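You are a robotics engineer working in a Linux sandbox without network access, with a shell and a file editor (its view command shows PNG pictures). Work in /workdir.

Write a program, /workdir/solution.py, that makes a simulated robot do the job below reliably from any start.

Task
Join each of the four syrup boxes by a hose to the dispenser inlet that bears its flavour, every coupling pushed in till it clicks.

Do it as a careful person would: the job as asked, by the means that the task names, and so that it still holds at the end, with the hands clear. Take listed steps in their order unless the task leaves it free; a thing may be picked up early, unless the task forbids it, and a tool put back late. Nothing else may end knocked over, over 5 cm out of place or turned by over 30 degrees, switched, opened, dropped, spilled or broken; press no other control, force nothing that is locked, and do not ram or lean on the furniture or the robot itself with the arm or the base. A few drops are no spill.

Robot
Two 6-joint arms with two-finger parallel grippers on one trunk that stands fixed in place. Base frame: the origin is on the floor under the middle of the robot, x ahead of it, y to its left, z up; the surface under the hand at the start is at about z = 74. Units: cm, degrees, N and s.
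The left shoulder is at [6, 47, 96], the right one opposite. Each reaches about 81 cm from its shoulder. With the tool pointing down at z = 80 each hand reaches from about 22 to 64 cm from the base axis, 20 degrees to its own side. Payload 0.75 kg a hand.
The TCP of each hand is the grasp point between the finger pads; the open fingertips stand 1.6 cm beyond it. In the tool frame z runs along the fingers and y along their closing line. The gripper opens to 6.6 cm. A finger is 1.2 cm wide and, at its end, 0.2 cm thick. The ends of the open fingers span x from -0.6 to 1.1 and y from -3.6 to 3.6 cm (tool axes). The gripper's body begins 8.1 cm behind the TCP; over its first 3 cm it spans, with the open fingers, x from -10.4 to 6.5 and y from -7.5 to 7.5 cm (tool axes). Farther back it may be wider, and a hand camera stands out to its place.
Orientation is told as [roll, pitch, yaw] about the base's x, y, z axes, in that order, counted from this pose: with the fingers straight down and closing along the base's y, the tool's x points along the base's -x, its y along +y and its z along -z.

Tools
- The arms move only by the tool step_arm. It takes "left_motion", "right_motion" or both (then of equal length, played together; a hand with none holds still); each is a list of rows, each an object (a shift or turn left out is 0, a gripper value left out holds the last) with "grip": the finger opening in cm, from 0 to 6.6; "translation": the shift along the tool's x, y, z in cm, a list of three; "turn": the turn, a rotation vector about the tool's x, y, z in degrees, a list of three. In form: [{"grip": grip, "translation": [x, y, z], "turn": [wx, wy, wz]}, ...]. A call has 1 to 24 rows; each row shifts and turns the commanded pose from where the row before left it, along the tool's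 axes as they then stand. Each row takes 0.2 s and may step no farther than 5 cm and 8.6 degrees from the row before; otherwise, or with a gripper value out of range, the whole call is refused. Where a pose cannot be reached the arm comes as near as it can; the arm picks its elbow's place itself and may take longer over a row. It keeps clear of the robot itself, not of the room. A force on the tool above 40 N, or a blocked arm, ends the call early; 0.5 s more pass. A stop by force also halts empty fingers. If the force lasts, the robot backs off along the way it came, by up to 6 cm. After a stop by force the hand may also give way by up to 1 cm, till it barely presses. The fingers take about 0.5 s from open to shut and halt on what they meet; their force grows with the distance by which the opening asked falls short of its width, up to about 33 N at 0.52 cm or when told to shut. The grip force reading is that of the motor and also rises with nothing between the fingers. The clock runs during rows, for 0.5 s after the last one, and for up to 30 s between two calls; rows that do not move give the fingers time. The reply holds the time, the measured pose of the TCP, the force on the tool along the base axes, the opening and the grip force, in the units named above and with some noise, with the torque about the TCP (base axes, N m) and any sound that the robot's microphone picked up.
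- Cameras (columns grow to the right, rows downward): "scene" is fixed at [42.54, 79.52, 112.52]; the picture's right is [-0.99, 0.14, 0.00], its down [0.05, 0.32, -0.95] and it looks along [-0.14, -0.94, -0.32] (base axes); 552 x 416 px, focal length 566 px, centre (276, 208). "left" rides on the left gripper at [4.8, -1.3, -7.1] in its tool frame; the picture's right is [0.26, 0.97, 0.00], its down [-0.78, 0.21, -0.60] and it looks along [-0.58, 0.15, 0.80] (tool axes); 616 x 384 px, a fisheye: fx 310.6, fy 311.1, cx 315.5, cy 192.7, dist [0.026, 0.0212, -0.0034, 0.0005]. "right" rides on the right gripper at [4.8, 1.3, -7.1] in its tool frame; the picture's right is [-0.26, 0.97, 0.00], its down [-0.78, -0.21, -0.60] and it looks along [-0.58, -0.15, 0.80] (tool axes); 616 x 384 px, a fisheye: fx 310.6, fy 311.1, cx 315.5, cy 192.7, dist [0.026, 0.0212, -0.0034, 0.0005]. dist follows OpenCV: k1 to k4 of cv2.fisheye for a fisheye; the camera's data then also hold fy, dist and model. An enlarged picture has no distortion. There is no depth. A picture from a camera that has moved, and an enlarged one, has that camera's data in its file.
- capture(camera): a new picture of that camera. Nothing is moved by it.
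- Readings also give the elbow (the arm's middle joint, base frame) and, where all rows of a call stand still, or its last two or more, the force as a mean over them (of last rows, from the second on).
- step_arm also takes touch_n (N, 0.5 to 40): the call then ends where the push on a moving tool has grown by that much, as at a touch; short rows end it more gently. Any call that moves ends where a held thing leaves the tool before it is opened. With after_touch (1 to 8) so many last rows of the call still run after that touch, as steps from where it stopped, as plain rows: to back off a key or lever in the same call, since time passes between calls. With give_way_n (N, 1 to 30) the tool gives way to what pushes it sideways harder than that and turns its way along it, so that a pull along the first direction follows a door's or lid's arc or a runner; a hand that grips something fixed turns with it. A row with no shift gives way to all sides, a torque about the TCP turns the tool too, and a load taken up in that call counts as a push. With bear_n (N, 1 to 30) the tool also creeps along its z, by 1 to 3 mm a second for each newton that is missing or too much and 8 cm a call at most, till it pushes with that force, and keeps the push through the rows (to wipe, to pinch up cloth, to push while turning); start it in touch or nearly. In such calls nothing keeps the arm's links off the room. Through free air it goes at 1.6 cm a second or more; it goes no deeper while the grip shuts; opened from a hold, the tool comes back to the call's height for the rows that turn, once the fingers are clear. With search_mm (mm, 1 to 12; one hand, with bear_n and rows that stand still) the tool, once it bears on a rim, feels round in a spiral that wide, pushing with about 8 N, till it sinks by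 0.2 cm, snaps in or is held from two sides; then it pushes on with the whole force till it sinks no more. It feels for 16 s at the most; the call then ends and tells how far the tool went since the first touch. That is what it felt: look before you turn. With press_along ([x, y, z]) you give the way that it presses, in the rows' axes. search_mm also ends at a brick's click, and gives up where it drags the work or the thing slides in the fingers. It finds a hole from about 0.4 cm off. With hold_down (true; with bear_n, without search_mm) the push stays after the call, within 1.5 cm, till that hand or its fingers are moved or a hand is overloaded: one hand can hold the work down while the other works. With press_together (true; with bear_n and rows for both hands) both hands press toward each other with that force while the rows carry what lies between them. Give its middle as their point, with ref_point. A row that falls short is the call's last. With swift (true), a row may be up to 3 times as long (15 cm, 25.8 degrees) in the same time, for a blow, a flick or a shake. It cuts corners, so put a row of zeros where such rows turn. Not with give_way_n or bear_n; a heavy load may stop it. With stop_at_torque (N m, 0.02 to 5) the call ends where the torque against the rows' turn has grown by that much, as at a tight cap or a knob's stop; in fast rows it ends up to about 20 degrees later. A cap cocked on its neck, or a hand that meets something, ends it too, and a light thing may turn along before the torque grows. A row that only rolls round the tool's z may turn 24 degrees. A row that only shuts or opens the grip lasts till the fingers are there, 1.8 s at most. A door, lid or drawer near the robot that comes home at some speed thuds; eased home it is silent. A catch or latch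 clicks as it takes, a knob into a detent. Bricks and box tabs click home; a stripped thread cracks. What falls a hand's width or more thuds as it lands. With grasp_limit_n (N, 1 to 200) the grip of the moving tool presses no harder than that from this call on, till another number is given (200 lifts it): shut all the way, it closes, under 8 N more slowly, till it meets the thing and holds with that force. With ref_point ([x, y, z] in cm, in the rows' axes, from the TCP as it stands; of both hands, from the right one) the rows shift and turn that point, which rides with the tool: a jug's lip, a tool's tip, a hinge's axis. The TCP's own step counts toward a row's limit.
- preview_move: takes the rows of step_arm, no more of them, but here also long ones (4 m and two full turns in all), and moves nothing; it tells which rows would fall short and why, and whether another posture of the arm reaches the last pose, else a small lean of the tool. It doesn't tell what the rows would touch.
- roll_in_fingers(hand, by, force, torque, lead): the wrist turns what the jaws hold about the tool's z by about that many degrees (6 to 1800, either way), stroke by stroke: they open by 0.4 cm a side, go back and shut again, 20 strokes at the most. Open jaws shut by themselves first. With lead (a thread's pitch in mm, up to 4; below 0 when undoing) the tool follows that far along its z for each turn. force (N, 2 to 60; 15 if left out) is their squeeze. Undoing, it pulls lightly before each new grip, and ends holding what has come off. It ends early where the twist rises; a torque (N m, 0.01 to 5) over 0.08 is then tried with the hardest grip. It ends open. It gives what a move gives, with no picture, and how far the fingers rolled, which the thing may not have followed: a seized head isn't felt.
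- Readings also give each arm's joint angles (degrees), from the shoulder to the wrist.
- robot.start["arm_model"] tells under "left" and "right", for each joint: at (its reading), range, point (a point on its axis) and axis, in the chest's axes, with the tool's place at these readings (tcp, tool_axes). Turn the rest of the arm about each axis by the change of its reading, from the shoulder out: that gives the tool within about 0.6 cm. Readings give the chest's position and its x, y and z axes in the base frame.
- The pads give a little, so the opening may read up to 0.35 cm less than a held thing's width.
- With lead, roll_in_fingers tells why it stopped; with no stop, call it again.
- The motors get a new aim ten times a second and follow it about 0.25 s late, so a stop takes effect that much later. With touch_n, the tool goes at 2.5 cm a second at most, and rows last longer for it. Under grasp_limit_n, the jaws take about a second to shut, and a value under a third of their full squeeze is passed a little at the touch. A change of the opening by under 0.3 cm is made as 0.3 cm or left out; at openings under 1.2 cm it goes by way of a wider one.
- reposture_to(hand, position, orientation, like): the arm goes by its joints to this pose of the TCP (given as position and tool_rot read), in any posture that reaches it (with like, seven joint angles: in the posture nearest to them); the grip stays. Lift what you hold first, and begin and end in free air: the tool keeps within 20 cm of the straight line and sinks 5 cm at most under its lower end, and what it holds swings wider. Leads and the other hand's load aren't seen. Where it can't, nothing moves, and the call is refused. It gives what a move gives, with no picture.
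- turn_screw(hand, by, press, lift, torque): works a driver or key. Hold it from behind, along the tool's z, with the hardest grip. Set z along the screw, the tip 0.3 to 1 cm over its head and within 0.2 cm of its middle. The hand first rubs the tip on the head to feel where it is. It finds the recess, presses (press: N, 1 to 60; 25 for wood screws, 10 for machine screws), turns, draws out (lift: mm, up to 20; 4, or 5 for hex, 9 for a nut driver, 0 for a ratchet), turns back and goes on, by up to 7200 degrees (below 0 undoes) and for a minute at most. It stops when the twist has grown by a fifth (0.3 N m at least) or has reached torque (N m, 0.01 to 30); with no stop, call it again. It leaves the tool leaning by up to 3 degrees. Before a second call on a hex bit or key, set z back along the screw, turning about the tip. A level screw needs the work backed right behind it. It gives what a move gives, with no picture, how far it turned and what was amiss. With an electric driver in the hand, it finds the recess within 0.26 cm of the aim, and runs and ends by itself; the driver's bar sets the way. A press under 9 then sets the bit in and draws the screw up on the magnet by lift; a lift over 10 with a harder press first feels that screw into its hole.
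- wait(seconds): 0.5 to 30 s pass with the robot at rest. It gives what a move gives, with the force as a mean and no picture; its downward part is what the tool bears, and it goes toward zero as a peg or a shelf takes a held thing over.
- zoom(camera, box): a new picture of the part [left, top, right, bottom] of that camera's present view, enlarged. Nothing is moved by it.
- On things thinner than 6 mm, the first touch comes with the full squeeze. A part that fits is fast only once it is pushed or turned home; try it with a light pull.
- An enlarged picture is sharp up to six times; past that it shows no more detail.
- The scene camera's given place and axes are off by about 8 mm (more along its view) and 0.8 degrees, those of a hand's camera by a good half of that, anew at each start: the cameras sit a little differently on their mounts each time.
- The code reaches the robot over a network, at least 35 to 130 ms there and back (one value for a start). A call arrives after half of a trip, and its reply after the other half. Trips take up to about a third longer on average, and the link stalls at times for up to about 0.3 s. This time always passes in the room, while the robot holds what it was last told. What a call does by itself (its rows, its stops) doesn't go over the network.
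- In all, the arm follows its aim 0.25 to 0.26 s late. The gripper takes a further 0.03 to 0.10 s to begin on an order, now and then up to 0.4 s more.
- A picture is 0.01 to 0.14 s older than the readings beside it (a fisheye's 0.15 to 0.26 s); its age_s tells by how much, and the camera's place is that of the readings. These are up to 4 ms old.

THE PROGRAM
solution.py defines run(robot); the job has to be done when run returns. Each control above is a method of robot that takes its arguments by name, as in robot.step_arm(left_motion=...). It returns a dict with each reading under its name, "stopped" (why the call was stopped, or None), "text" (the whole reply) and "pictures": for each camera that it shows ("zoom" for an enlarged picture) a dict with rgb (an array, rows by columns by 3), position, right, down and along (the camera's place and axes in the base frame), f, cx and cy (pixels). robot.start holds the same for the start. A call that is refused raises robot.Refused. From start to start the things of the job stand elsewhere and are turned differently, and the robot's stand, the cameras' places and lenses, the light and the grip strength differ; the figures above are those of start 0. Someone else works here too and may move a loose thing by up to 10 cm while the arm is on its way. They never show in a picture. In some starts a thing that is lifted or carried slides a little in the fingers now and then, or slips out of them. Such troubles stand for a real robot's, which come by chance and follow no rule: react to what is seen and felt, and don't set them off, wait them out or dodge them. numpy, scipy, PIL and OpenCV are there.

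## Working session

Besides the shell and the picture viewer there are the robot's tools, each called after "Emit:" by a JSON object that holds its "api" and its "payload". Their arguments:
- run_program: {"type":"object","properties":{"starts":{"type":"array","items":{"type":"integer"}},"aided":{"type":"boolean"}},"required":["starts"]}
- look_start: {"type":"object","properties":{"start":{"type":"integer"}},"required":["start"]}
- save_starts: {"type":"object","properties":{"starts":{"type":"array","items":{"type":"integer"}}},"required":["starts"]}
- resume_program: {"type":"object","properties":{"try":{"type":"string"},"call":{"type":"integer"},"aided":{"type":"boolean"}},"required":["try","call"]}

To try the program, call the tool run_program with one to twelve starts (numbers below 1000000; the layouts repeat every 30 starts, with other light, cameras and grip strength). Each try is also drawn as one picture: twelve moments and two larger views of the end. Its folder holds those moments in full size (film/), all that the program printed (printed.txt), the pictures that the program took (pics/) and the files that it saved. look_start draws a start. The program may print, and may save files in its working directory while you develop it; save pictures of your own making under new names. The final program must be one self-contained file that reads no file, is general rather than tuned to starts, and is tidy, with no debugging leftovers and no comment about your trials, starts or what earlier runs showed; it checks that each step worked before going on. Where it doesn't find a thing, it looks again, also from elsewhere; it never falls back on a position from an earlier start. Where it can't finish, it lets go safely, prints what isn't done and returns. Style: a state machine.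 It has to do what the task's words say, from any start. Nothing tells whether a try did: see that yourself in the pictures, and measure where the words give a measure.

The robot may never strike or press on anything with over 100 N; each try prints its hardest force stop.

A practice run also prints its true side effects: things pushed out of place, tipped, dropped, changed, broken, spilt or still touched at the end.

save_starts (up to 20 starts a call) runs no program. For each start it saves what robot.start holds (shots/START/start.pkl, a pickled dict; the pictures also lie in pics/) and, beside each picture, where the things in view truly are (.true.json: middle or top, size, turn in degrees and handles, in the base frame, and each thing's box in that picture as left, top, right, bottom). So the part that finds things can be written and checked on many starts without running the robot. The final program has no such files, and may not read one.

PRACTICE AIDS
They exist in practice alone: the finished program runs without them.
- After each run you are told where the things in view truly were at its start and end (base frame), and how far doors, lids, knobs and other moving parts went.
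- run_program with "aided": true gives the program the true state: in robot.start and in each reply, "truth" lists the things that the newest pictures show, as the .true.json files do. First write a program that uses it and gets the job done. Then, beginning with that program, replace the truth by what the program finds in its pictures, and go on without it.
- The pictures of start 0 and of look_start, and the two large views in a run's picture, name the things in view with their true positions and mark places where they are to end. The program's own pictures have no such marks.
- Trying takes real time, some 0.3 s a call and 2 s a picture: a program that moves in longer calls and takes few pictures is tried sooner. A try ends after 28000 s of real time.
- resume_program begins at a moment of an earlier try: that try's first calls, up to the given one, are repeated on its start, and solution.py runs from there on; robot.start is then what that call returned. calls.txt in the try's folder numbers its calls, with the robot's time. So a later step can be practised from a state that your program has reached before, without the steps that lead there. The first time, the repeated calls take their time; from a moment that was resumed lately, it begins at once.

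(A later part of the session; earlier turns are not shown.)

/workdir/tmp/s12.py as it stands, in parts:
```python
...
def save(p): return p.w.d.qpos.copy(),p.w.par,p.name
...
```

Emit:
{"api": "run_program", "payload": {"starts": [120,121,122,123,124,125,126,127,128,129], "aided": false}}

```text
start 120: the program ran to its end; ended at 1173 s after 919 calls; force stops 0; side effects: none; picture: runs/064_start120/film.png
truly, at the start (base frame, cm): syrup hose middle [36.1, 21.2, 74.5]; hose coupling middle [31.9, 5.6, 74.9], turned 175.0 degrees; hose coupling middle [38.3, 5.2, 74.9], turned 173.0 degrees; syrup hose middle [46.3, 24.7, 74.5]; hose coupling middle [43.7, 8.7, 74.9], turned -179.0 degrees; hose coupling middle [50.1, 9.0, 74.9], turned 179.0 degrees; syrup hose middle [41.1, -32.2, 74.5]; hose coupling middle [33.7, -17.8, 74.9], turned -165.0 degrees; hose coupling middle [39.8, -16.1, 74.9], turned -166.0 degrees; syrup hose middle [50.7, -34.5, 74.5]; hose coupling middle [45.0, -19.4, 74.9], turned -171.0 degrees; hose coupling middle [51.3, -18.4, 74.9], turned -173.0 degrees; drip mat middle [45.8, -4.6, 74.2], turned -91.0 degrees; grape syrup box middle [67.9, 15.0, 79.7], turned -90.0 degrees; mint syrup box middle [66.0, -24.4, 79.7], turned -89.0 degrees; syrup dispenser middle [67.9, -5.0, 89.0], turned -90.0 degrees
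truly, at the end (base frame, cm): syrup hose middle [41.9, 3.8, 76.1]; hose coupling middle [54.9, 15.0, 78.2], turned -105.0 degrees; hose coupling middle [54.9, -7.4, 78.2], turned 92.0 degrees; syrup hose middle [41.1, 13.0, 77.3]; hose coupling middle [53.7, 29.1, 78.2], turned 103.0 degrees; hose coupling middle [54.9, -2.5, 78.2], turned -90.0 degrees; syrup hose middle [40.3, -9.9, 76.8]; hose coupling middle [52.9, -24.6, 78.2], turned 78.0 degrees; hose coupling middle [54.9, 2.5, 78.2], turned 91.0 degrees; syrup hose middle [40.0, -24.7, 76.5]; hose coupling middle [54.9, -12.5, 78.2], turned 90.0 degrees; hose coupling middle [54.2, -38.6, 78.2], turned 79.0 degrees; peach syrup box middle [67.1, -40.4, 79.7], turned -98.0 degrees

start 121: the program ran to its end; ended at 888 s after 698 calls; force stops 0; side effects: none; picture: runs/064_start121/film.png
truly, at the start (base frame, cm): syrup hose middle [29.7, 13.8, 74.5]; hose coupling middle [27.5, -2.1, 74.9], turned -178.0 degrees; hose coupling middle [33.9, -1.8, 74.9], turned -180.0 degrees; syrup hose middle [46.6, 16.6, 74.5]; hose coupling middle [39.8, 2.2, 74.9], turned 161.0 degrees; hose coupling middle [45.9, 0.3, 74.9], turned 161.0 degrees; syrup hose middle [29.7, -43.1, 74.8]; hose coupling middle [27.9, -26.8, 74.9], turned -3.0 degrees; hose coupling middle [33.9, -27.7, 74.9], turned -14.0 degrees; syrup hose middle [38.3, -37.2, 74.5]; hose coupling middle [40.9, -20.9, 74.9], turned 164.0 degrees; hose coupling middle [47.0, -24.0, 74.9], turned 160.0 degrees; drip mat middle [40.5, -11.6, 74.2], turned -89.0 degrees; mint syrup box middle [61.9, -29.8, 79.7], turned -93.0 degrees; syrup dispenser middle [62.9, -10.0, 89.0], turned -90.0 degrees; grape syrup box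 middle [62.9, 8.9, 79.7], turned -90.0 degrees
truly, at the end (base frame, cm): syrup hose middle [36.9, -1.7, 75.8]; hose coupling middle [49.9, 9.0, 78.2], turned -107.0 degrees; hose coupling middle [49.9, -12.5, 78.2], turned 92.0 degrees; syrup hose middle [37.0, 7.8, 77.6]; hose coupling middle [49.3, 24.2, 78.2], turned 105.0 degrees; hose coupling middle [49.8, -7.5, 78.2], turned -90.0 degrees; syrup hose middle [37.4, -15.7, 76.2]; hose coupling middle [48.9, -29.2, 78.2], turned -26.0 degrees; hose coupling middle [49.8, -2.6, 78.2], turned -87.0 degrees; syrup hose middle [35.4, -30.5, 76.2]; hose coupling middle [49.9, -17.5, 78.2], turned 90.0 degrees; hose coupling middle [49.9, -43.5, 78.2], turned -90.0 degrees; peach syrup box middle [62.9, -43.5, 79.7], turned -90.0 degrees; mint syrup box middle [61.9, -29.9, 79.7], turned -93.0 degrees; drip mat middle [40.7, -12.0, 74.2], turned -88.0 degrees; lemon syrup box middle [62.2, 25.6, 79.7], turned -84.0 degrees

start 122: the program ran to its end; ended at 911 s after 735 calls; force stops 0; side effects: none; picture: runs/064_start122/film.png
truly, at the start (base frame, cm): syrup hose middle [22.4, 23.3, 73.7]; hose coupling middle [24.6, 8.3, 75.1], turned -5.0 degrees; hose coupling middle [27.5, 8.3, 74.9], turned 21.0 degrees; syrup hose middle [41.8, 23.3, 74.5]; hose coupling middle [40.3, 7.4, 74.9], turned 5.0 degrees; hose coupling middle [44.4, 7.7, 74.9], turned -177.0 degrees; syrup hose middle [27.9, -35.7, 74.5]; hose coupling middle [28.0, -19.9, 74.9], turned -14.0 degrees; hose coupling middle [32.0, -20.3, 74.9], turned 177.0 degrees; syrup hose middle [45.3, -29.3, 74.5]; hose coupling middle [39.0, -14.3, 74.9], turned -166.0 degrees; hose coupling middle [44.0, -13.5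, 74.9], turned -163.0 degrees; drip mat middle [38.3, -4.4, 74.2], turned -94.0 degrees; mint syrup box middle [61.4, -23.5, 79.7], turned -90.0 degrees; grape syrup box middle [62.1, 15.2, 79.7], turned -90.0 degrees; peach syrup box middle [61.9, -42.1, 79.7], turned -103.0 degrees
truly, at the end (base frame, cm): syrup hose middle [34.7, 3.6, 76.1]; hose coupling middle [49.1, 15.2, 78.2], turned 90.0 degrees; hose coupling middle [49.9, -7.5, 78.1], turned 77.0 degrees; syrup hose middle [35.8, 13.3, 76.5]; hose coupling middle [50.0, -2.5, 78.2], turned 90.0 degrees; hose coupling middle [48.8, 29.4, 78.2], turned -93.0 degrees; syrup hose middle [36.1, -9.8, 77.1]; hose coupling middle [48.4, -23.6, 78.2], turned -71.0 degrees; hose coupling middle [49.9, 2.5, 78.2], turned 87.0 degrees; syrup hose middle [36.1, -24.8, 77.5]; hose coupling middle [49.2, -39.1, 78.2], turned 75.0 degrees; hose coupling middle [49.9, -12.5, 78.2], turned 88.0 degrees; peach syrup box middle [61.9, -42.1, 79.7], turned -103.0 degrees; lemon syrup box middle [61.9, 29.3, 79.7], turned -91.0 degrees; mint syrup box middle [61.4, -23.5, 79.7], turned -90.0 degrees

start 123: the program ran to its end; ended at 2036 s after 1630 calls; force stops 0; side effects: none; picture: runs/064_start123/film.png
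truly, at the start (base frame, cm): syrup hose middle [31.1, 27.1, 75.0]; hose coupling middle [29.2, 11.9, 75.0], turned -171.0 degrees; hose coupling middle [35.4, 11.8, 74.9], turned -166.0 degrees; syrup hose middle [38.1, 25.9, 75.4]; hose coupling middle [49.8, 15.9, 74.9], turned 44.0 degrees; hose coupling middle [53.1, 20.9, 75.0], turned 53.0 degrees; syrup hose middle [46.1, -28.8, 74.5]; hose coupling middle [33.9, -18.2, 74.9], turned -144.0 degrees; hose coupling middle [39.0, -14.3, 74.9], turned -143.0 degrees; syrup hose middle [52.0, -28.3, 77.9]; hose coupling middle [45.8, -14.8, 74.9], turned 15.0 degrees; hose coupling middle [52.0, -13.1, 74.9], turned 13.0 degrees; peach syrup box middle [65.3, -40.5, 79.7], turned -96.0 degrees; mint syrup box middle [67.1, -23.7, 79.7], turned -89.0 degrees; drip mat middle [44.1, -3.4, 74.2], turned -88.0 degrees; syrup dispenser middle [67.9, -5.0, 89.0], turned -90.0 degrees
truly, at the end (base frame, cm): syrup hose middle [40.9, 2.9, 76.1]; hose coupling middle [53.2, 14.1, 78.2], turned -86.0 degrees; hose coupling middle [54.8, -7.5, 78.2], turned -100.0 degrees; syrup hose middle [40.1, 11.3, 76.8]; hose coupling middle [52.6, 28.5, 78.2], turned 86.0 degrees; hose coupling middle [54.9, -2.5, 78.2], turned 89.0 degrees; syrup hose middle [40.7, -10.0, 77.0]; hose coupling middle [54.1, -23.9, 78.2], turned 85.0 degrees; hose coupling middle [55.0, 2.5, 78.2], turned 91.0 degrees; syrup hose middle [40.5, -27.0, 76.7]; hose coupling middle [54.9, -12.5, 78.2], turned 90.0 degrees; hose coupling middle [54.6, -40.0, 78.2], turned 85.0 degrees; lemon syrup box middle [65.1, 32.6, 79.7], turned -72.0 degrees
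Setback in the step choose: it is not clear which coupling ends the hose
Setback in the step carry: the coupling cannot be plugged in as it lies in the fingers
Setback in the step pick: the fingers do not hold what they should
Setback in the step carry: the socket is out of reach

start 124: the program ran to its end; ended at 1717 s after 1379 calls; force stops 0; side effects: none; picture: runs/064_start124/film.png
truly, at the start (base frame, cm): syrup hose middle [37.0, 37.4, 74.7]; hose coupling middle [27.8, 24.1, 74.9], turned 156.0 degrees; hose coupling middle [33.7, 21.6, 74.9], turned 159.0 degrees; syrup hose middle [42.8, 32.5, 74.7]; hose coupling middle [42.3, 16.0, 74.9], turned 7.0 degrees; hose coupling middle [49.8, 18.0, 74.9], turned 13.0 degrees; syrup hose middle [27.2, -15.2, 74.5]; hose coupling middle [26.3, 0.9, 74.9], turned 171.0 degrees; hose coupling middle [32.7, 0.0, 74.9], turned 170.0 degrees; syrup hose middle [38.0, -20.6, 74.5]; hose coupling middle [38.0, -4.4, 74.9], turned 168.0 degrees; hose coupling middle [44.2, -5.7, 74.9], turned 167.0 degrees; lemon syrup box middle [62.9, 43.5, 79.7], turned -90.0 degrees; grape syrup box middle [60.7, 29.6, 79.7], turned -91.0 degrees; drip mat middle [39.5, 9.8, 74.2], turned -91.0 degrees; syrup dispenser middle [62.9, 10.0, 89.0], turned -90.0 degrees
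truly, at the end (base frame, cm): syrup hose middle [29.8, 36.5, 69.8]; hose coupling middle [47.6, 30.2, 78.2], turned -95.0 degrees; syrup hose middle [38.7, 28.3, 78.7]; hose coupling middle [49.9, 43.4, 78.2], turned -89.0 degrees; hose coupling middle [49.9, 7.6, 78.2], turned -90.0 degrees; syrup hose middle [36.9, 4.2, 77.1]; hose coupling middle [49.9, -9.9, 78.2], turned 80.0 degrees; hose coupling middle [49.8, 17.5, 78.2], turned 81.0 degrees; syrup hose middle [35.2, -10.4, 76.6]; hose coupling middle [49.9, 2.5, 78.2], turned 91.0 degrees; hose coupling middle [49.5, -24.1, 78.2], turned -82.0 degrees; grape syrup box middle [60.7, 29.8, 79.7], turned -91.0 degrees; lemon syrup box middle [63.0, 43.5, 79.7], turned -90.0 degrees; peach syrup box middle [62.4, -25.6, 79.7], turned -97.0 degrees; drip mat middle [39.4, 9.7, 74.2], turned -91.0 degrees
etback in the step go_to_coupling: the hoses no longer lie as they did
Setback in the step go_to_coupling: the hose does not lie where it was
Setback in the step choose: no coupling can be grasped
Setback in the step choose: no coupling can be grasped
Setback in the step choose: no coupling can be grasped
Setback in the step choose: no coupling can be grasped
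Setback in the step choose: no coupling can be grasped
Setback in the step choose: no coupling can be grasped
Setback in the step choose: no coupling can be grasped
Setback in the step choose: no coupling can be grasped
Setback in the step choose: no coupling can be grasped
Setback in the step choose: no coupling can be grasped
Setback in the step go_to_coupling: the hoses no longer lie as they did
Setback in the step choose: no coupling can be grasped
Setback in the step choose: no coupling can be grasped
Setback in the step choose: no coupling can be grasped
Setback in the step go_to_coupling: the hoses no longer lie as they did
Setback in the step choose: no coupling can be grasped
Setback in the step choose: no coupling can be grasped
Setback in the step choose: no coupling can be grasped
Setback in the step go_to_coupling: the hoses no longer lie as they did
Setback in the step choose: no coupling can be grasped
Setback in the step choose: no coupling can be grasped
Setback in the step choose: no coupling can be grasped
Setback in the step choose: no coupling can be grasped
Setback in the step choose: no coupling can be grasped
Setback in the step choose: no coupling can be grasped
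Setback in the step choose: no coupling can be grasped
Setback in the step go_to_coupling: the hoses no longer lie as they did
Setback in the step choose: no coupling can be grasped
Setback in the step choose: no coupling can be grasped
Setback in the step choose: no coupling can be grasped
Setback in the step go_to_coupling: the hoses no longer lie as they did
Setback in the step choose: no coupling can be grasped
Setback in the step choose: no coupling can be grasped
Setback in the step choose: no coupling can be grasped
Setback in the step go_to_coupling: the hoses no longer lie as they did
Setback in the step choose: no coupling can be grasped
Setback in the step choose: no coupling can be grasped
Setback in the step choose: no coupling can be grasped
Setback in the step choose: no coupling can be grasped
Setback in the step choose: no coupling can be grasped
Not done: no coupling has clicked into the lemon inlet.

start 125: the program ran to its end; ended at 938 s after 724 calls; force stops 0; side effects: none; picture: runs/064_start125/film.png
truly, at the start (base frame, cm): syrup hose middle [26.8, 31.1, 74.5]; hose coupling middle [31.0, 15.6, 74.9], turned -152.0 degrees; hose coupling middle [36.7, 18.5, 74.9], turned -153.0 degrees; syrup hose middle [41.6, 27.4, 74.5]; hose coupling middle [39.3, 11.0, 74.9], turned 16.0 degrees; hose coupling middle [45.5, 12.5, 74.9], turned -166.0 degrees; syrup hose middle [31.3, -29.6, 74.5]; hose coupling middle [27.1, -13.6, 74.9], turned -172.0 degrees; hose coupling middle [33.2, -14.0, 74.9], turned -175.0 degrees; syrup hose middle [44.2, -28.2, 74.5]; hose coupling middle [37.8, -13.7, 74.9], turned -169.0 degrees; hose coupling middle [43.4, -12.0, 74.9], turned -170.0 degrees; drip mat middle [39.8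, -0.2, 74.2], turned -101.0 degrees; grape syrup box middle [62.0, 18.6, 79.7], turned -90.0 degrees; mint syrup box middle [61.0, -19.3, 79.7], turned -89.0 degrees; lemon syrup box middle [61.7, 33.5, 79.7], turned -91.0 degrees
truly, at the end (base frame, cm): syrup hose middle [35.6, 7.8, 77.3]; hose coupling middle [48.9, 18.6, 78.2], turned -93.0 degrees; hose coupling middle [50.0, -2.5, 78.2], turned -91.0 degrees; syrup hose middle [36.8, 18.5, 77.5]; hose coupling middle [48.6, 33.5, 78.2], turned -91.0 degrees; hose coupling middle [49.9, 2.5, 78.2], turned -92.0 degrees; syrup hose middle [35.6, -5.0, 77.0]; hose coupling middle [48.0, -19.5, 78.2], turned 88.0 degrees; hose coupling middle [50.0, 7.5, 78.2], turned 90.0 degrees; syrup hose middle [35.6, -19.8, 77.6]; hose coupling middle [48.1, -33.7, 78.2], turned 83.0 degrees; hose coupling middle [49.8, -7.5, 78.2], turned 90.0 degrees; peach syrup box middle [61.1, -35.1, 79.7], turned -96.0 degrees; lemon syrup box middle [61.7, 33.5, 79.7], turned -91.0 degrees

start 126: the program ran to its end; ended at 1633 s after 1304 calls; force stops 0; side effects: none; picture: runs/064_start126/film.png
truly, at the start (base frame, cm): syrup hose middle [26.4, 25.1, 74.5]; hose coupling middle [27.9, 8.8, 74.9], turned -169.0 degrees; hose coupling middle [32.1, 10.6, 74.9], turned 11.0 degrees; syrup hose middle [42.8, 24.1, 74.7]; hose coupling middle [42.0, 8.0, 74.9], turned -5.0 degrees; hose coupling middle [48.0, 10.0, 75.1], turned -30.0 degrees; syrup hose middle [33.6, -39.4, 74.5]; hose coupling middle [36.1, -23.4, 74.9], turned 160.0 degrees; hose coupling middle [42.4, -25.9, 74.9], turned 123.0 degrees; syrup hose middle [43.6, -32.2, 74.9]; hose coupling middle [41.1, -16.1, 75.0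], turned -151.0 degrees; hose coupling middle [47.4, -16.7, 74.9], turned 178.0 degrees; mint syrup box middle [61.7, -23.8, 79.7], turned -89.0 degrees; drip mat middle [37.7, -5.8, 74.2], turned -81.0 degrees; peach syrup box middle [61.0, -40.8, 79.7], turned -97.0 degrees; syrup dispenser middle [62.9, -5.0, 89.0], turned -90.0 degrees
truly, at the end (base frame, cm): syrup hose middle [37.0, 3.7, 76.0]; hose coupling middle [49.9, 15.0, 78.2], turned -97.0 degrees; hose coupling middle [49.9, -7.5, 78.2], turned -95.0 degrees; syrup hose middle [35.9, 12.4, 76.6]; hose coupling middle [49.1, 27.8, 78.2], turned -83.0 degrees; hose coupling middle [49.9, -2.5, 78.2], turned -81.0 degrees; syrup hose middle [34.9, -10.5, 76.1]; hose coupling middle [49.8, 2.5, 78.2], turned 90.0 degrees; hose coupling middle [48.7, -24.0, 78.2], turned 86.0 degrees; syrup hose middle [35.3, -25.6, 78.0]; hose coupling middle [49.9, -12.5, 78.2], turned -90.0 degrees; hose coupling middle [48.3, -39.1, 78.2], turned -98.0 degrees; peach syrup box middle [61.2, -40.8, 79.7], turned -97.0 degrees; lemon syrup box middle [62.0, 28.5, 79.7], turned -87.0 degrees; mint syrup box middle [61.8, -23.8, 79.7], turned -89.0 degrees

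start 127: the program ran to its end; ended at 918 s after 685 calls; force stops 0; side effects: none; picture: runs/064_start127/film.png
truly, at the start (base frame, cm): syrup hose middle [27.2, 29.0, 74.5]; hose coupling middle [29.0, 13.0, 74.9], turned -162.0 degrees; hose coupling middle [35.1, 14.9, 74.9], turned -163.0 degrees; syrup hose middle [44.4, 26.8, 74.5]; hose coupling middle [40.0, 11.3, 74.9], turned 174.0 degrees; hose coupling middle [46.3, 10.8, 74.9], turned 172.0 degrees; syrup hose middle [30.3, -30.5, 74.5]; hose coupling middle [27.3, -14.7, 74.9], turned 178.0 degrees; hose coupling middle [33.7, -14.8, 74.9], turned 177.0 degrees; syrup hose middle [41.0, -30.0, 74.5]; hose coupling middle [39.5, -14.0, 74.9], turned 173.0 degrees; hose coupling middle [45.9, -14.7, 74.9], turned 172.0 degrees; drip mat middle [39.3, 0.7, 74.2], turned -87.0 degrees; grape syrup box middle [61.7, 19.7, 79.7], turned -88.0 degrees; syrup dispenser middle [62.9, 0.0, 89.0], turned -90.0 degrees; mint syrup box middle [61.8, -19.7, 79.7], turned -95.0 degrees
truly, at the end (base frame, cm): syrup hose middle [36.1, 7.8, 76.1]; hose coupling middle [48.7, 19.1, 78.2], turned -88.0 degrees; hose coupling middle [49.8, -2.4, 78.2], turned 91.0 degrees; syrup hose middle [35.8, 17.5, 77.5]; hose coupling middle [47.6, 33.4, 78.2], turned 93.0 degrees; hose coupling middle [49.9, 2.6, 78.2], turned 88.0 degrees; syrup hose middle [37.2, -4.9, 76.0]; hose coupling middle [48.8, -18.7, 78.2], turned -75.0 degrees; hose coupling middle [49.9, 7.5, 78.2], turned -69.0 degrees; syrup hose middle [35.2, -20.7, 76.2]; hose coupling middle [49.9, -7.5, 78.2], turned 89.0 degrees; hose coupling middle [49.4, -34.3, 78.2], turned -74.0 degrees; lemon syrup box middle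 [60.7, 33.1, 79.7], turned -92.0 degrees; peach syrup box middle [62.5, -34.4, 79.7], turned -90.0 degrees

start 128: the program ran to its end; ended at 1135 s after 871 calls; force stops 0; side effects: none; picture: runs/064_start128/film.png
truly, at the start (base frame, cm): syrup hose middle [26.9, 20.6, 74.5]; hose coupling middle [27.8, 4.5, 74.9], turned -166.0 degrees; hose coupling middle [34.0, 6.1, 74.9], turned -167.0 degrees; syrup hose middle [41.2, 25.2, 74.5]; hose coupling middle [39.6, 9.2, 74.9], turned -176.0 degrees; hose coupling middle [45.9, 9.8, 74.9], turned -178.0 degrees; syrup hose middle [29.5, -36.1, 74.5]; hose coupling middle [28.2, -20.1, 74.9], turned 172.0 degrees; hose coupling middle [34.6, -20.8, 74.9], turned 171.0 degrees; syrup hose middle [45.9, -29.9, 74.5]; hose coupling middle [40.3, -15.6, 74.9], turned -160.0 degrees; hose coupling middle [46.2, -13.3, 74.9], turned -163.0 degrees; drip mat middle [40.2, -4.2, 74.2], turned -89.0 degrees; grape syrup box middle [60.4, 15.4, 79.7], turned -88.0 degrees; syrup dispenser middle [62.9, -5.0, 89.0], turned -90.0 degrees; lemon syrup box middle [61.0, 29.5, 79.7], turned -88.0 degrees
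truly, at the end (base frame, cm): syrup hose middle [35.8, 2.8, 75.9]; hose coupling middle [47.3, 15.0, 78.2], turned -92.0 degrees; hose coupling middle [49.9, -7.4, 78.1], turned 116.0 degrees; syrup hose middle [35.3, 12.5, 76.4]; hose coupling middle [49.9, -2.5, 78.2], turned -90.0 degrees; hose coupling middle [48.0, 28.9, 78.2], turned 101.0 degrees; syrup hose middle [36.5, -10.0, 76.8]; hose coupling middle [48.5, -24.3, 78.2], turned -93.0 degrees; hose coupling middle [49.8, 2.4, 78.2], turned 89.0 degrees; syrup hose middle [35.4, -24.5, 77.3]; hose coupling middle [46.6, -38.4, 78.2], turned -58.0 degrees; hose coupling middle [49.9, -12.5, 78.2], turned 86.0 degrees; peach syrup box middle [59.5, -39.1, 79.7], turned -93.0 degrees; lemon syrup box middle [61.0, 29.5, 79.7], turned -88.0 degrees; mint syrup box middle [61.5, -25.1, 79.7], turned -93.0 degrees
Setback in the step draw_free: the hose is caught
Setback in the step pick: a finger has come down on something

start 129: the program ran to its end; ended at 1507 s after 1155 calls; force stops 0; side effects: none; picture: runs/064_start129/film.png
truly, at the start (base frame, cm): syrup hose middle [28.7, 26.2, 74.5]; hose coupling middle [28.5, 10.1, 74.9], turned -171.0 degrees; hose coupling middle [34.8, 11.2, 74.9], turned -173.0 degrees; syrup hose middle [40.7, 27.3, 74.5]; hose coupling middle [39.5, 11.2, 74.9], turned -174.0 degrees; hose coupling middle [45.9, 12.0, 74.9], turned -176.0 degrees; syrup hose middle [38.5, -35.6, 74.6]; hose coupling middle [38.3, -19.8, 75.0], turned -121.0 degrees; hose coupling middle [44.2, -20.2, 75.0], turned -114.0 degrees; syrup hose middle [41.0, -25.5, 74.6]; hose coupling middle [31.8, -12.2, 74.9], turned -155.0 degrees; hose coupling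 middle [37.8, -9.7, 74.9], turned -159.0 degrees; drip mat middle [41.3, 1.4, 74.2], turned -87.0 degrees; grape syrup box middle [61.1, 20.1, 79.7], turned -87.0 degrees; syrup dispenser middle [62.9, 0.0, 89.0], turned -90.0 degrees; lemon syrup box middle [62.9, 33.5, 79.7], turned -90.0 degrees
truly, at the end (base frame, cm): syrup hose middle [36.0, 7.7, 76.3]; hose coupling middle [48.2, 19.4, 78.2], turned -87.0 degrees; hose coupling middle [49.9, -2.5, 78.2], turned 90.0 degrees; syrup hose middle [36.1, 18.1, 77.1]; hose coupling middle [50.0, 2.5, 78.2], turned 91.0 degrees; hose coupling middle [50.0, 33.5, 78.2], turned -96.0 degrees; syrup hose middle [36.7, -20.5, 77.6]; hose coupling middle [49.8, -7.5, 78.2], turned -90.0 degrees; hose coupling middle [49.1, -34.2, 78.2], turned 86.0 degrees; syrup hose middle [36.5, -6.1, 77.0]; hose coupling middle [48.1, -20.6, 78.2], turned 89.0 degrees; hose coupling middle [49.8, 7.5, 78.2], turned 90.0 degrees; peach syrup box middle [62.2, -35.2, 79.7], turned -94.0 degrees; lemon syrup box middle [62.9, 33.5, 79.7], turned -90.0 degrees
Setback in the step pick: the fingers do not hold what they should
Setback in the step pick: the hose does not lie where it was
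```

View /workdir/runs/064_start124/film.png

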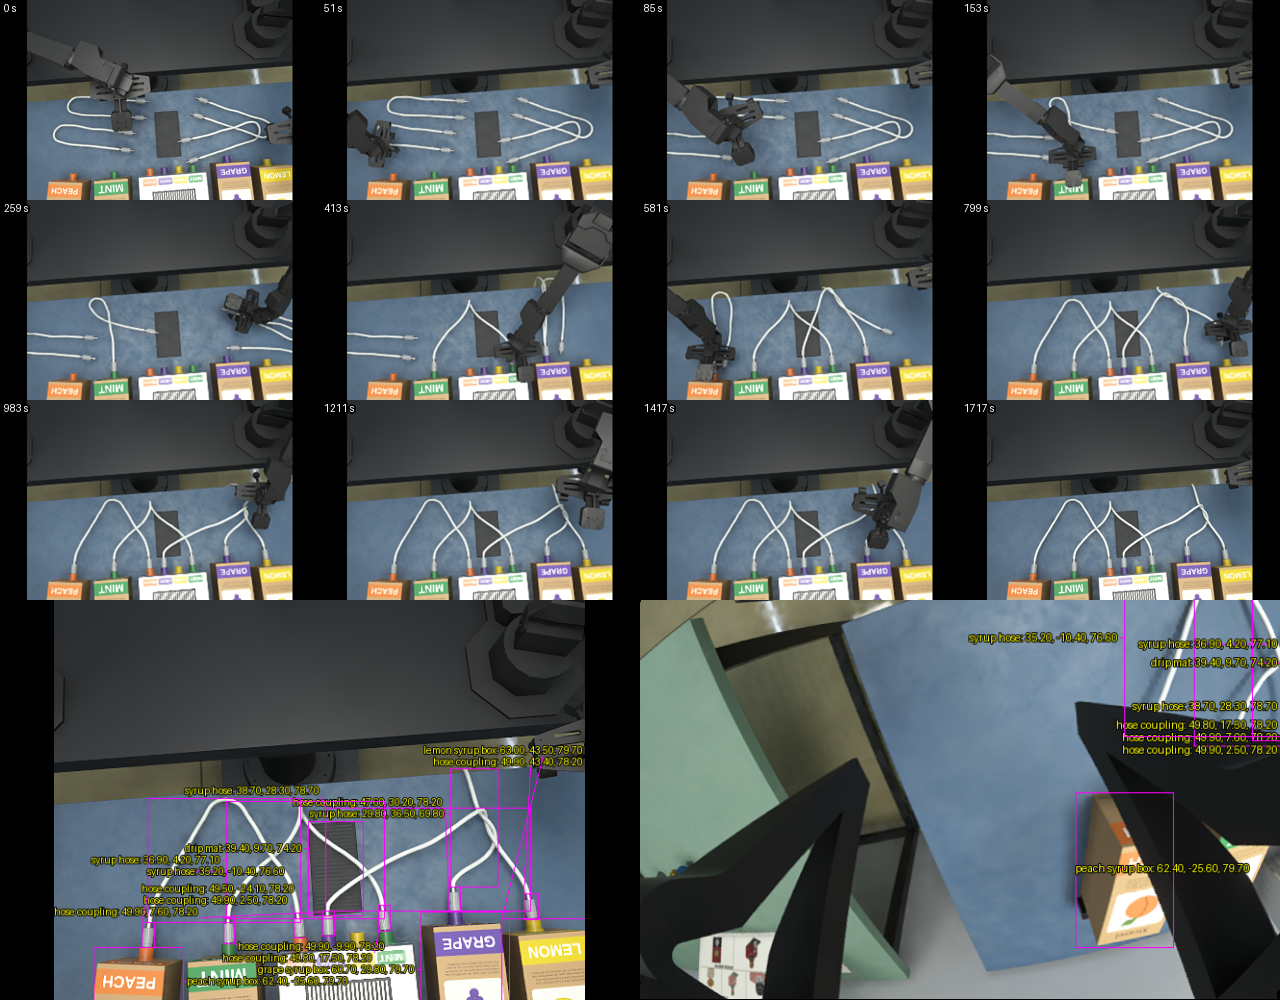

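```bash
cd /workdir; cat runs/064_start124/printed.txt | uniq -c | head -20; cat dev/build.sh; sed -n 80,200p dev/dbg.py; ls dev
```

```text
      2 Setback in the step draw_free: the hose is caught
      1 Setback in the step go_to_coupling: the hoses no longer lie as they did
      2 Setback in the step draw_free: the hose is caught
      1 Setback in the step choose: no coupling can be grasped
      1 Setback in the step go_to_coupling: the hoses no longer lie as they did
      1 Setback in the step go_to_coupling: the hose does not lie where it was
     10 Setback in the step choose: no coupling can be grasped
      1 Setback in the step go_to_coupling: the hoses no longer lie as they did
      3 Setback in the step choose: no coupling can be grasped
      1 Setback in the step go_to_coupling: the hoses no longer lie as they did
      3 Setback in the step choose: no coupling can be grasped
      1 Setback in the step go_to_coupling: the hoses no longer lie as they did
      7 Setback in the step choose: no coupling can be grasped
      1 Setback in the step go_to_coupling: the hoses no longer lie as they did
      3 Setback in the step choose: no coupling can be grasped
      1 Setback in the step go_to_coupling: the hoses no longer lie as they did
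      3 Setback in the step choose: no coupling can be grasped
      1 Setback in the step go_to_coupling: the hoses no longer lie as they did
      5 Setback in the step choose: no coupling can be grasped
      1 Not done: no coupling has clicked into the lemon inlet.
#!/bin/bash
# build.sh [extra files...] -> solution.py
cd /workdir; cat dev/parts/*.py "$@" > solution.py
            if 'coupling' in x['name'] and hose is not None and not any(np.linalg.norm(np.array(x['centre']) - o) < 0.6 for o in H[hose]): H[hose].append(np.array(x['centre']))
    return list(H.values())
def judge(j):
    H = _kept.get('truth')
    if not H or j.grasp.on_hose: return ''
    p = j.coupling.at(2.85); d, h, c = min(((np.linalg.norm((c - p)[:2]) + 3 * (c[2] > 77.5), i, k) for i, h in enumerate(H) for k, c in enumerate(h)))
    other = [o for k, o in enumerate(H[h]) if k != c]; low = [o for h in H for o in h if o[2] < 73]
    good = (other and np.linalg.norm(other[0] - j.survey.plugged[j.anchor].at(2.85)) < 5) if j.anchor else not (other and other[0][2] > 77.9)
    return f'true {d:.1f} ' + ('' if good and d < 4.5 else 'WRONG ') + ('LOW' if low else '')
def keep(what, *a):
    if what == 'survey':
        pictures, j, side = a; _count[0] += 1; _kept.pop('ends', None); _kept['truth'] = true_hoses(_truths)
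        state = [{**{k: v for k, v in p.__dict__.items() if k not in ('log', 'rgb', 'clear')}, 'rgb': cv2.imencode('.png', p.rgb)[1], 'clear': np.packbits(p.clear)} for p in pictures]
        pickle.dump(dict(pictures=state, known={k: tuple(v) for k, v in j.sockets.items()}, plugged=set(j.plugged), side=side, truth=_kept['truth'], correction=j.corrections[side],
                         target=j.target, hint=j.hint and (tuple(j.hint.place), j.hint.weight)), open(f's{_count[0]:03d}.pkl', 'wb'))
        note('  survey', f's{_count[0]:03d}')
    if what == 'ends': _kept['ends'] = a[1]
    if what == 'plan':
        j, arm = a; note('  judge', judge(j))
        im = draw_survey(j.survey, _kept.get('ends', ()), j.coupling, f'{_count[0] + 1} {j.target[0]} {j.target[1]} {arm.name} {j.after_pick.__name__}')
        if j.grasp.on_hose:
            px = topdown(j.survey.map, k=1.5)[1]; t = j.tug; g = t.stretch.at(3.1); cv2.polylines(im, [px([g] + [p.position for p in t.way])], False, (0, 255, 255), 2); t.hint and cv2.line(im, px(t.hint.place.at(1)), px(t.hint.place.at(5.7)), (0, 255, 0), 2)
        save_img('map', im)
    if what == 'above':
        area, c, off = a; im, px = topdown(area, k=3); cv2.line(im, px(c.shifted(off).origin), px(c.shifted(off).at(5.7)), (255, 0, 0), 1); save_img('above', im)
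    if what == 'final':
        j = a[0]; print('rounds', j.rounds, 'setbacks', j.attempt, 'plugged', len(j.plugged)); pairs = set()
        for side in (1, -1):
            try:
                j.survey_side(side); save_img('map', draw_survey(j.survey, text='final'))
                for h in _kept['truth']:
                    keys = [min(j.sockets, key=lambda k: np.linalg.norm(j.sockets[k].at(-1.4) - c)) if abs(c[2] - 78.2) < 0.25 else ('loose', '') for c in h]
                    if len(keys) == 2: pairs.add(' '.join(sorted(k[0][:2] + k[1][:1] for k in keys)))
            except Setback as e: note('final', e)
        note('PAIRS', sorted(pairs)); j.use(j.arms[1])

Job.MOST_ROUNDS = 38
_recover = Job.recover
def _rec(self, *a):
    if self.attempt >= 13: self.rounds = 99
    return _recover(self, *a)
Job.recover = _rec
__pycache__
at.py
build.sh
cal0.py
check110.png
dbg.py
ed.py
errs.py
ev.py
exp1.py
final.py
final_059.py
final_063.py
final_064.py
firsts.py
fit0.py
geo1.py
geo2.py
geo3.py
hs.py
kin.py
lg.sh
lib.py
maps.py
mkres.py
models0.py
oc.py
off.py
pairs.py
parts
parts_027
parts_029
parts_030
parts_037
parts_038
parts_039
parts_044
parts_045
parts_047
parts_048
parts_050
parts_052
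parts_053
parts_054
parts_054pre
parts_055
parts_057
parts_058
parts_059
parts_063
res.py
rg.py
seq.py
show.py
sim.py
sr.py
stiff.py
stiff2.py
stiff3.py
stiff4.py
sum.py
sv.py
tr.py
truecam.py
x1.py
x2.py
```

```bash
cd /workdir; for f in sv sr tr maps seq ev; do echo "== $f"; head -12 dev/$f.py; done; cat dev/lg.sh; python3 - <<'E'
from PIL import Image
import glob
fs=sorted(glob.glob('runs/064_start124/film/*.png'))
print(fs)
W=Image.new('RGB',(1500,1000))
for k,f in enumerate([fs[i] for i in (1,4,5,6,7,8)]):
    i=Image.open(f); w,h=i.size
    W.paste(i.crop((int(w*.45),int(h*.3),int(w*.93),h)).resize((500,500),Image.LANCZOS),((k%3)*500,(k//3)*500))
W.save('dev/check124.png')
E
```

```text
== sv
"""sv.py COLS HEIGHT RUN:N,N.. (or RUN:all) : plain maps of saved surveys"""
exec(open('/workdir/dev/off.py').read())
from multiprocessing import Pool
def one(f):
    d=pickle.load(open(f,'rb')); P=[picture_of(st) for st in d['pictures']]
    for p in P: p.axes=p.axes@d['correction'].T
    mid=middle_of_inlets({k:Line(*v) for k,v in d['known'].items()})+[-15,22*d['side'],0]
    im=topdown(Map(P,mid-[20,38,0],mid+[20,38,0],TABLE+.7),k=1.2)[0]
    cv2.putText(im,f.split('_start')[1][:-4],(3,15),0,.5,(255,255,0),1); return im
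fs=[]
for a in sys.argv[2:]:
    run,idx=a.split(':'); run=run.replace('s','_start'); A=sorted(glob.glob(f'/workdir/runs/{run}/s*.pkl'))
== sr
"""sr.py NAME [all|bad|N]: results of a model run;  sr.py NAME v COLS H case:i,j-k ... : sheet;  sr.py NAME l case from to: log"""
import sys,json,pickle,cv2,numpy as np
from collections import Counter
sys.path.insert(0,'/workdir/dev')
from show import sheet
name=sys.argv[1]; mode=sys.argv[2] if len(sys.argv)>2 else 'bad'
get=lambda c: pickle.load(open(f'/workdir/tmp/sim/{name}_{c}.pkl','rb'))
if mode=='v':
    ims=[]
    for a in sys.argv[5:]:
        c,idx=a.split(':'); I=get(c)['ims']
        for r in idx.split(','):
== tr
"""tr.py NAME [runs]: scores far_ends / pairs on saved surveys against the truth"""
exec(open('/workdir/dev/off.py').read())
from multiprocessing import Pool
note=lambda *a:None
def one(f):
    try:
        d=pickle.load(open(f,'rb')); H=d.get('truth'); t=d.get('target')
        if not H or not t or t in d['plugged']: return None
        s=survey_of(f); side=s.side
        anchor=next((k for k in s.keys if k[0]==t[0]),None)
        mid=s.dispenser[1]; side_of={k[0]:np.sign(l.origin[1]-mid) for k,l in s.sockets.items() if k[1]=='box'}
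        if side_of[t[0]]!=side: return None
== maps
"""maps.py RUN:i,j,k ... : sheet of the i-th maps (or #N: last picture of kind map at or before N; dN: that picture)"""
import sys,glob,os
sys.path.insert(0,'/workdir/dev')
from show import sheet,img
fs=[]
for a in sys.argv[3:]:
    run,idx=a.split(':'); run=run.replace('s','_start'); M=sorted(glob.glob(f'/workdir/runs/{run}/d*_map.jpg'))
    for i in idx.split(','):
        if i[0]=='d': fs+=glob.glob(f'/workdir/runs/{run}/d{int(i[1:]):03d}_*')
        elif i[0]=='#': fs.append([m for m in M if int(os.path.basename(m)[1:4])<=int(i[1:])+1][-1])
        else: fs.append(M[int(i)])
if os.path.exists('/workdir/tmp/v.png'): os.remove('/workdir/tmp/v.png')
== seq
"""seq.py RUNPREFIX starts which : for each start, first map of the listed targets (index into order of first appearance)"""
import sys,glob,re,os
sys.path.insert(0,'/workdir/dev')
from show import sheet,img
import cv2,numpy as np
ims=[];labs=[]
for s in sys.argv[2].split(','):
    d=f'/workdir/runs/{sys.argv[1]}_start{s}'; first={}; t=None
    for l in open(d+'/log.txt'):
        if l.startswith('  target'): t=tuple(re.findall(r"'(\w+)'",l)[:2])
        if l.startswith('  judge'): first.setdefault(t,int(l.split('#')[-1])+1)
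    ks=list(first.values())
== ev
"""Plays strategies on my hose model."""
exec(open('/workdir/dev/hs.py').read())
from multiprocessing import Pool
from collections import Counter
note = lambda *a: None
LAY = {}
CROSS = {(1,-1),(3,1),(3,-1),(4,1),(6,-1),(9,-1),(10,-1),(12,-1),(13,-1),(14,1),(14,-1),(16,1),(16,-1),(19,1),(20,1),(21,-1),(22,-1),(23,-1),(27,1)}

def dense(P, k=4): return np.array([np.interp(np.arange(0, len(P) - .99, 1 / k), np.arange(len(P)), c) for c in P.T]).T

class TrueMap(HoseMap):
    def __init__(self, w):
#!/bin/bash
# lg.sh RUN [from [to]] : condensed log
grep -E "${P:-ends|plan|SETB|opening [0-9]|pulled|lying|stretch|EMPTY|PLUGGED|STOP|rest}" runs/${1/s/_start}/log.txt | awk -F'#' -v a=${2:-0} -v b=${3:-9999} '$NF>=a && $NF<=b' | sed -E 's/Grasp\(place=/G(/; s/(tilt|roll|opening|backward|on_hose)=//g; s/, False, False//; s/ +/ /g; s/ 74.9 \]/]/' | cut -c1-${W:-130}
['runs/064_start124/film/00_0s.png', 'runs/064_start124/film/01_51s.png', 'runs/064_start124/film/02_85s.png', 'runs/064_start124/film/03_153s.png', 'runs/064_start124/film/04_259s.png', 'runs/064_start124/film/05_413s.png', 'runs/064_start124/film/06_581s.png', 'runs/064_start124/film/07_799s.png', 'runs/064_start124/film/08_983s.png', 'runs/064_start124/film/09_1211s.png', 'runs/064_start124/film/10_1417s.png', 'runs/064_start124/film/11_1717s.png']
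```

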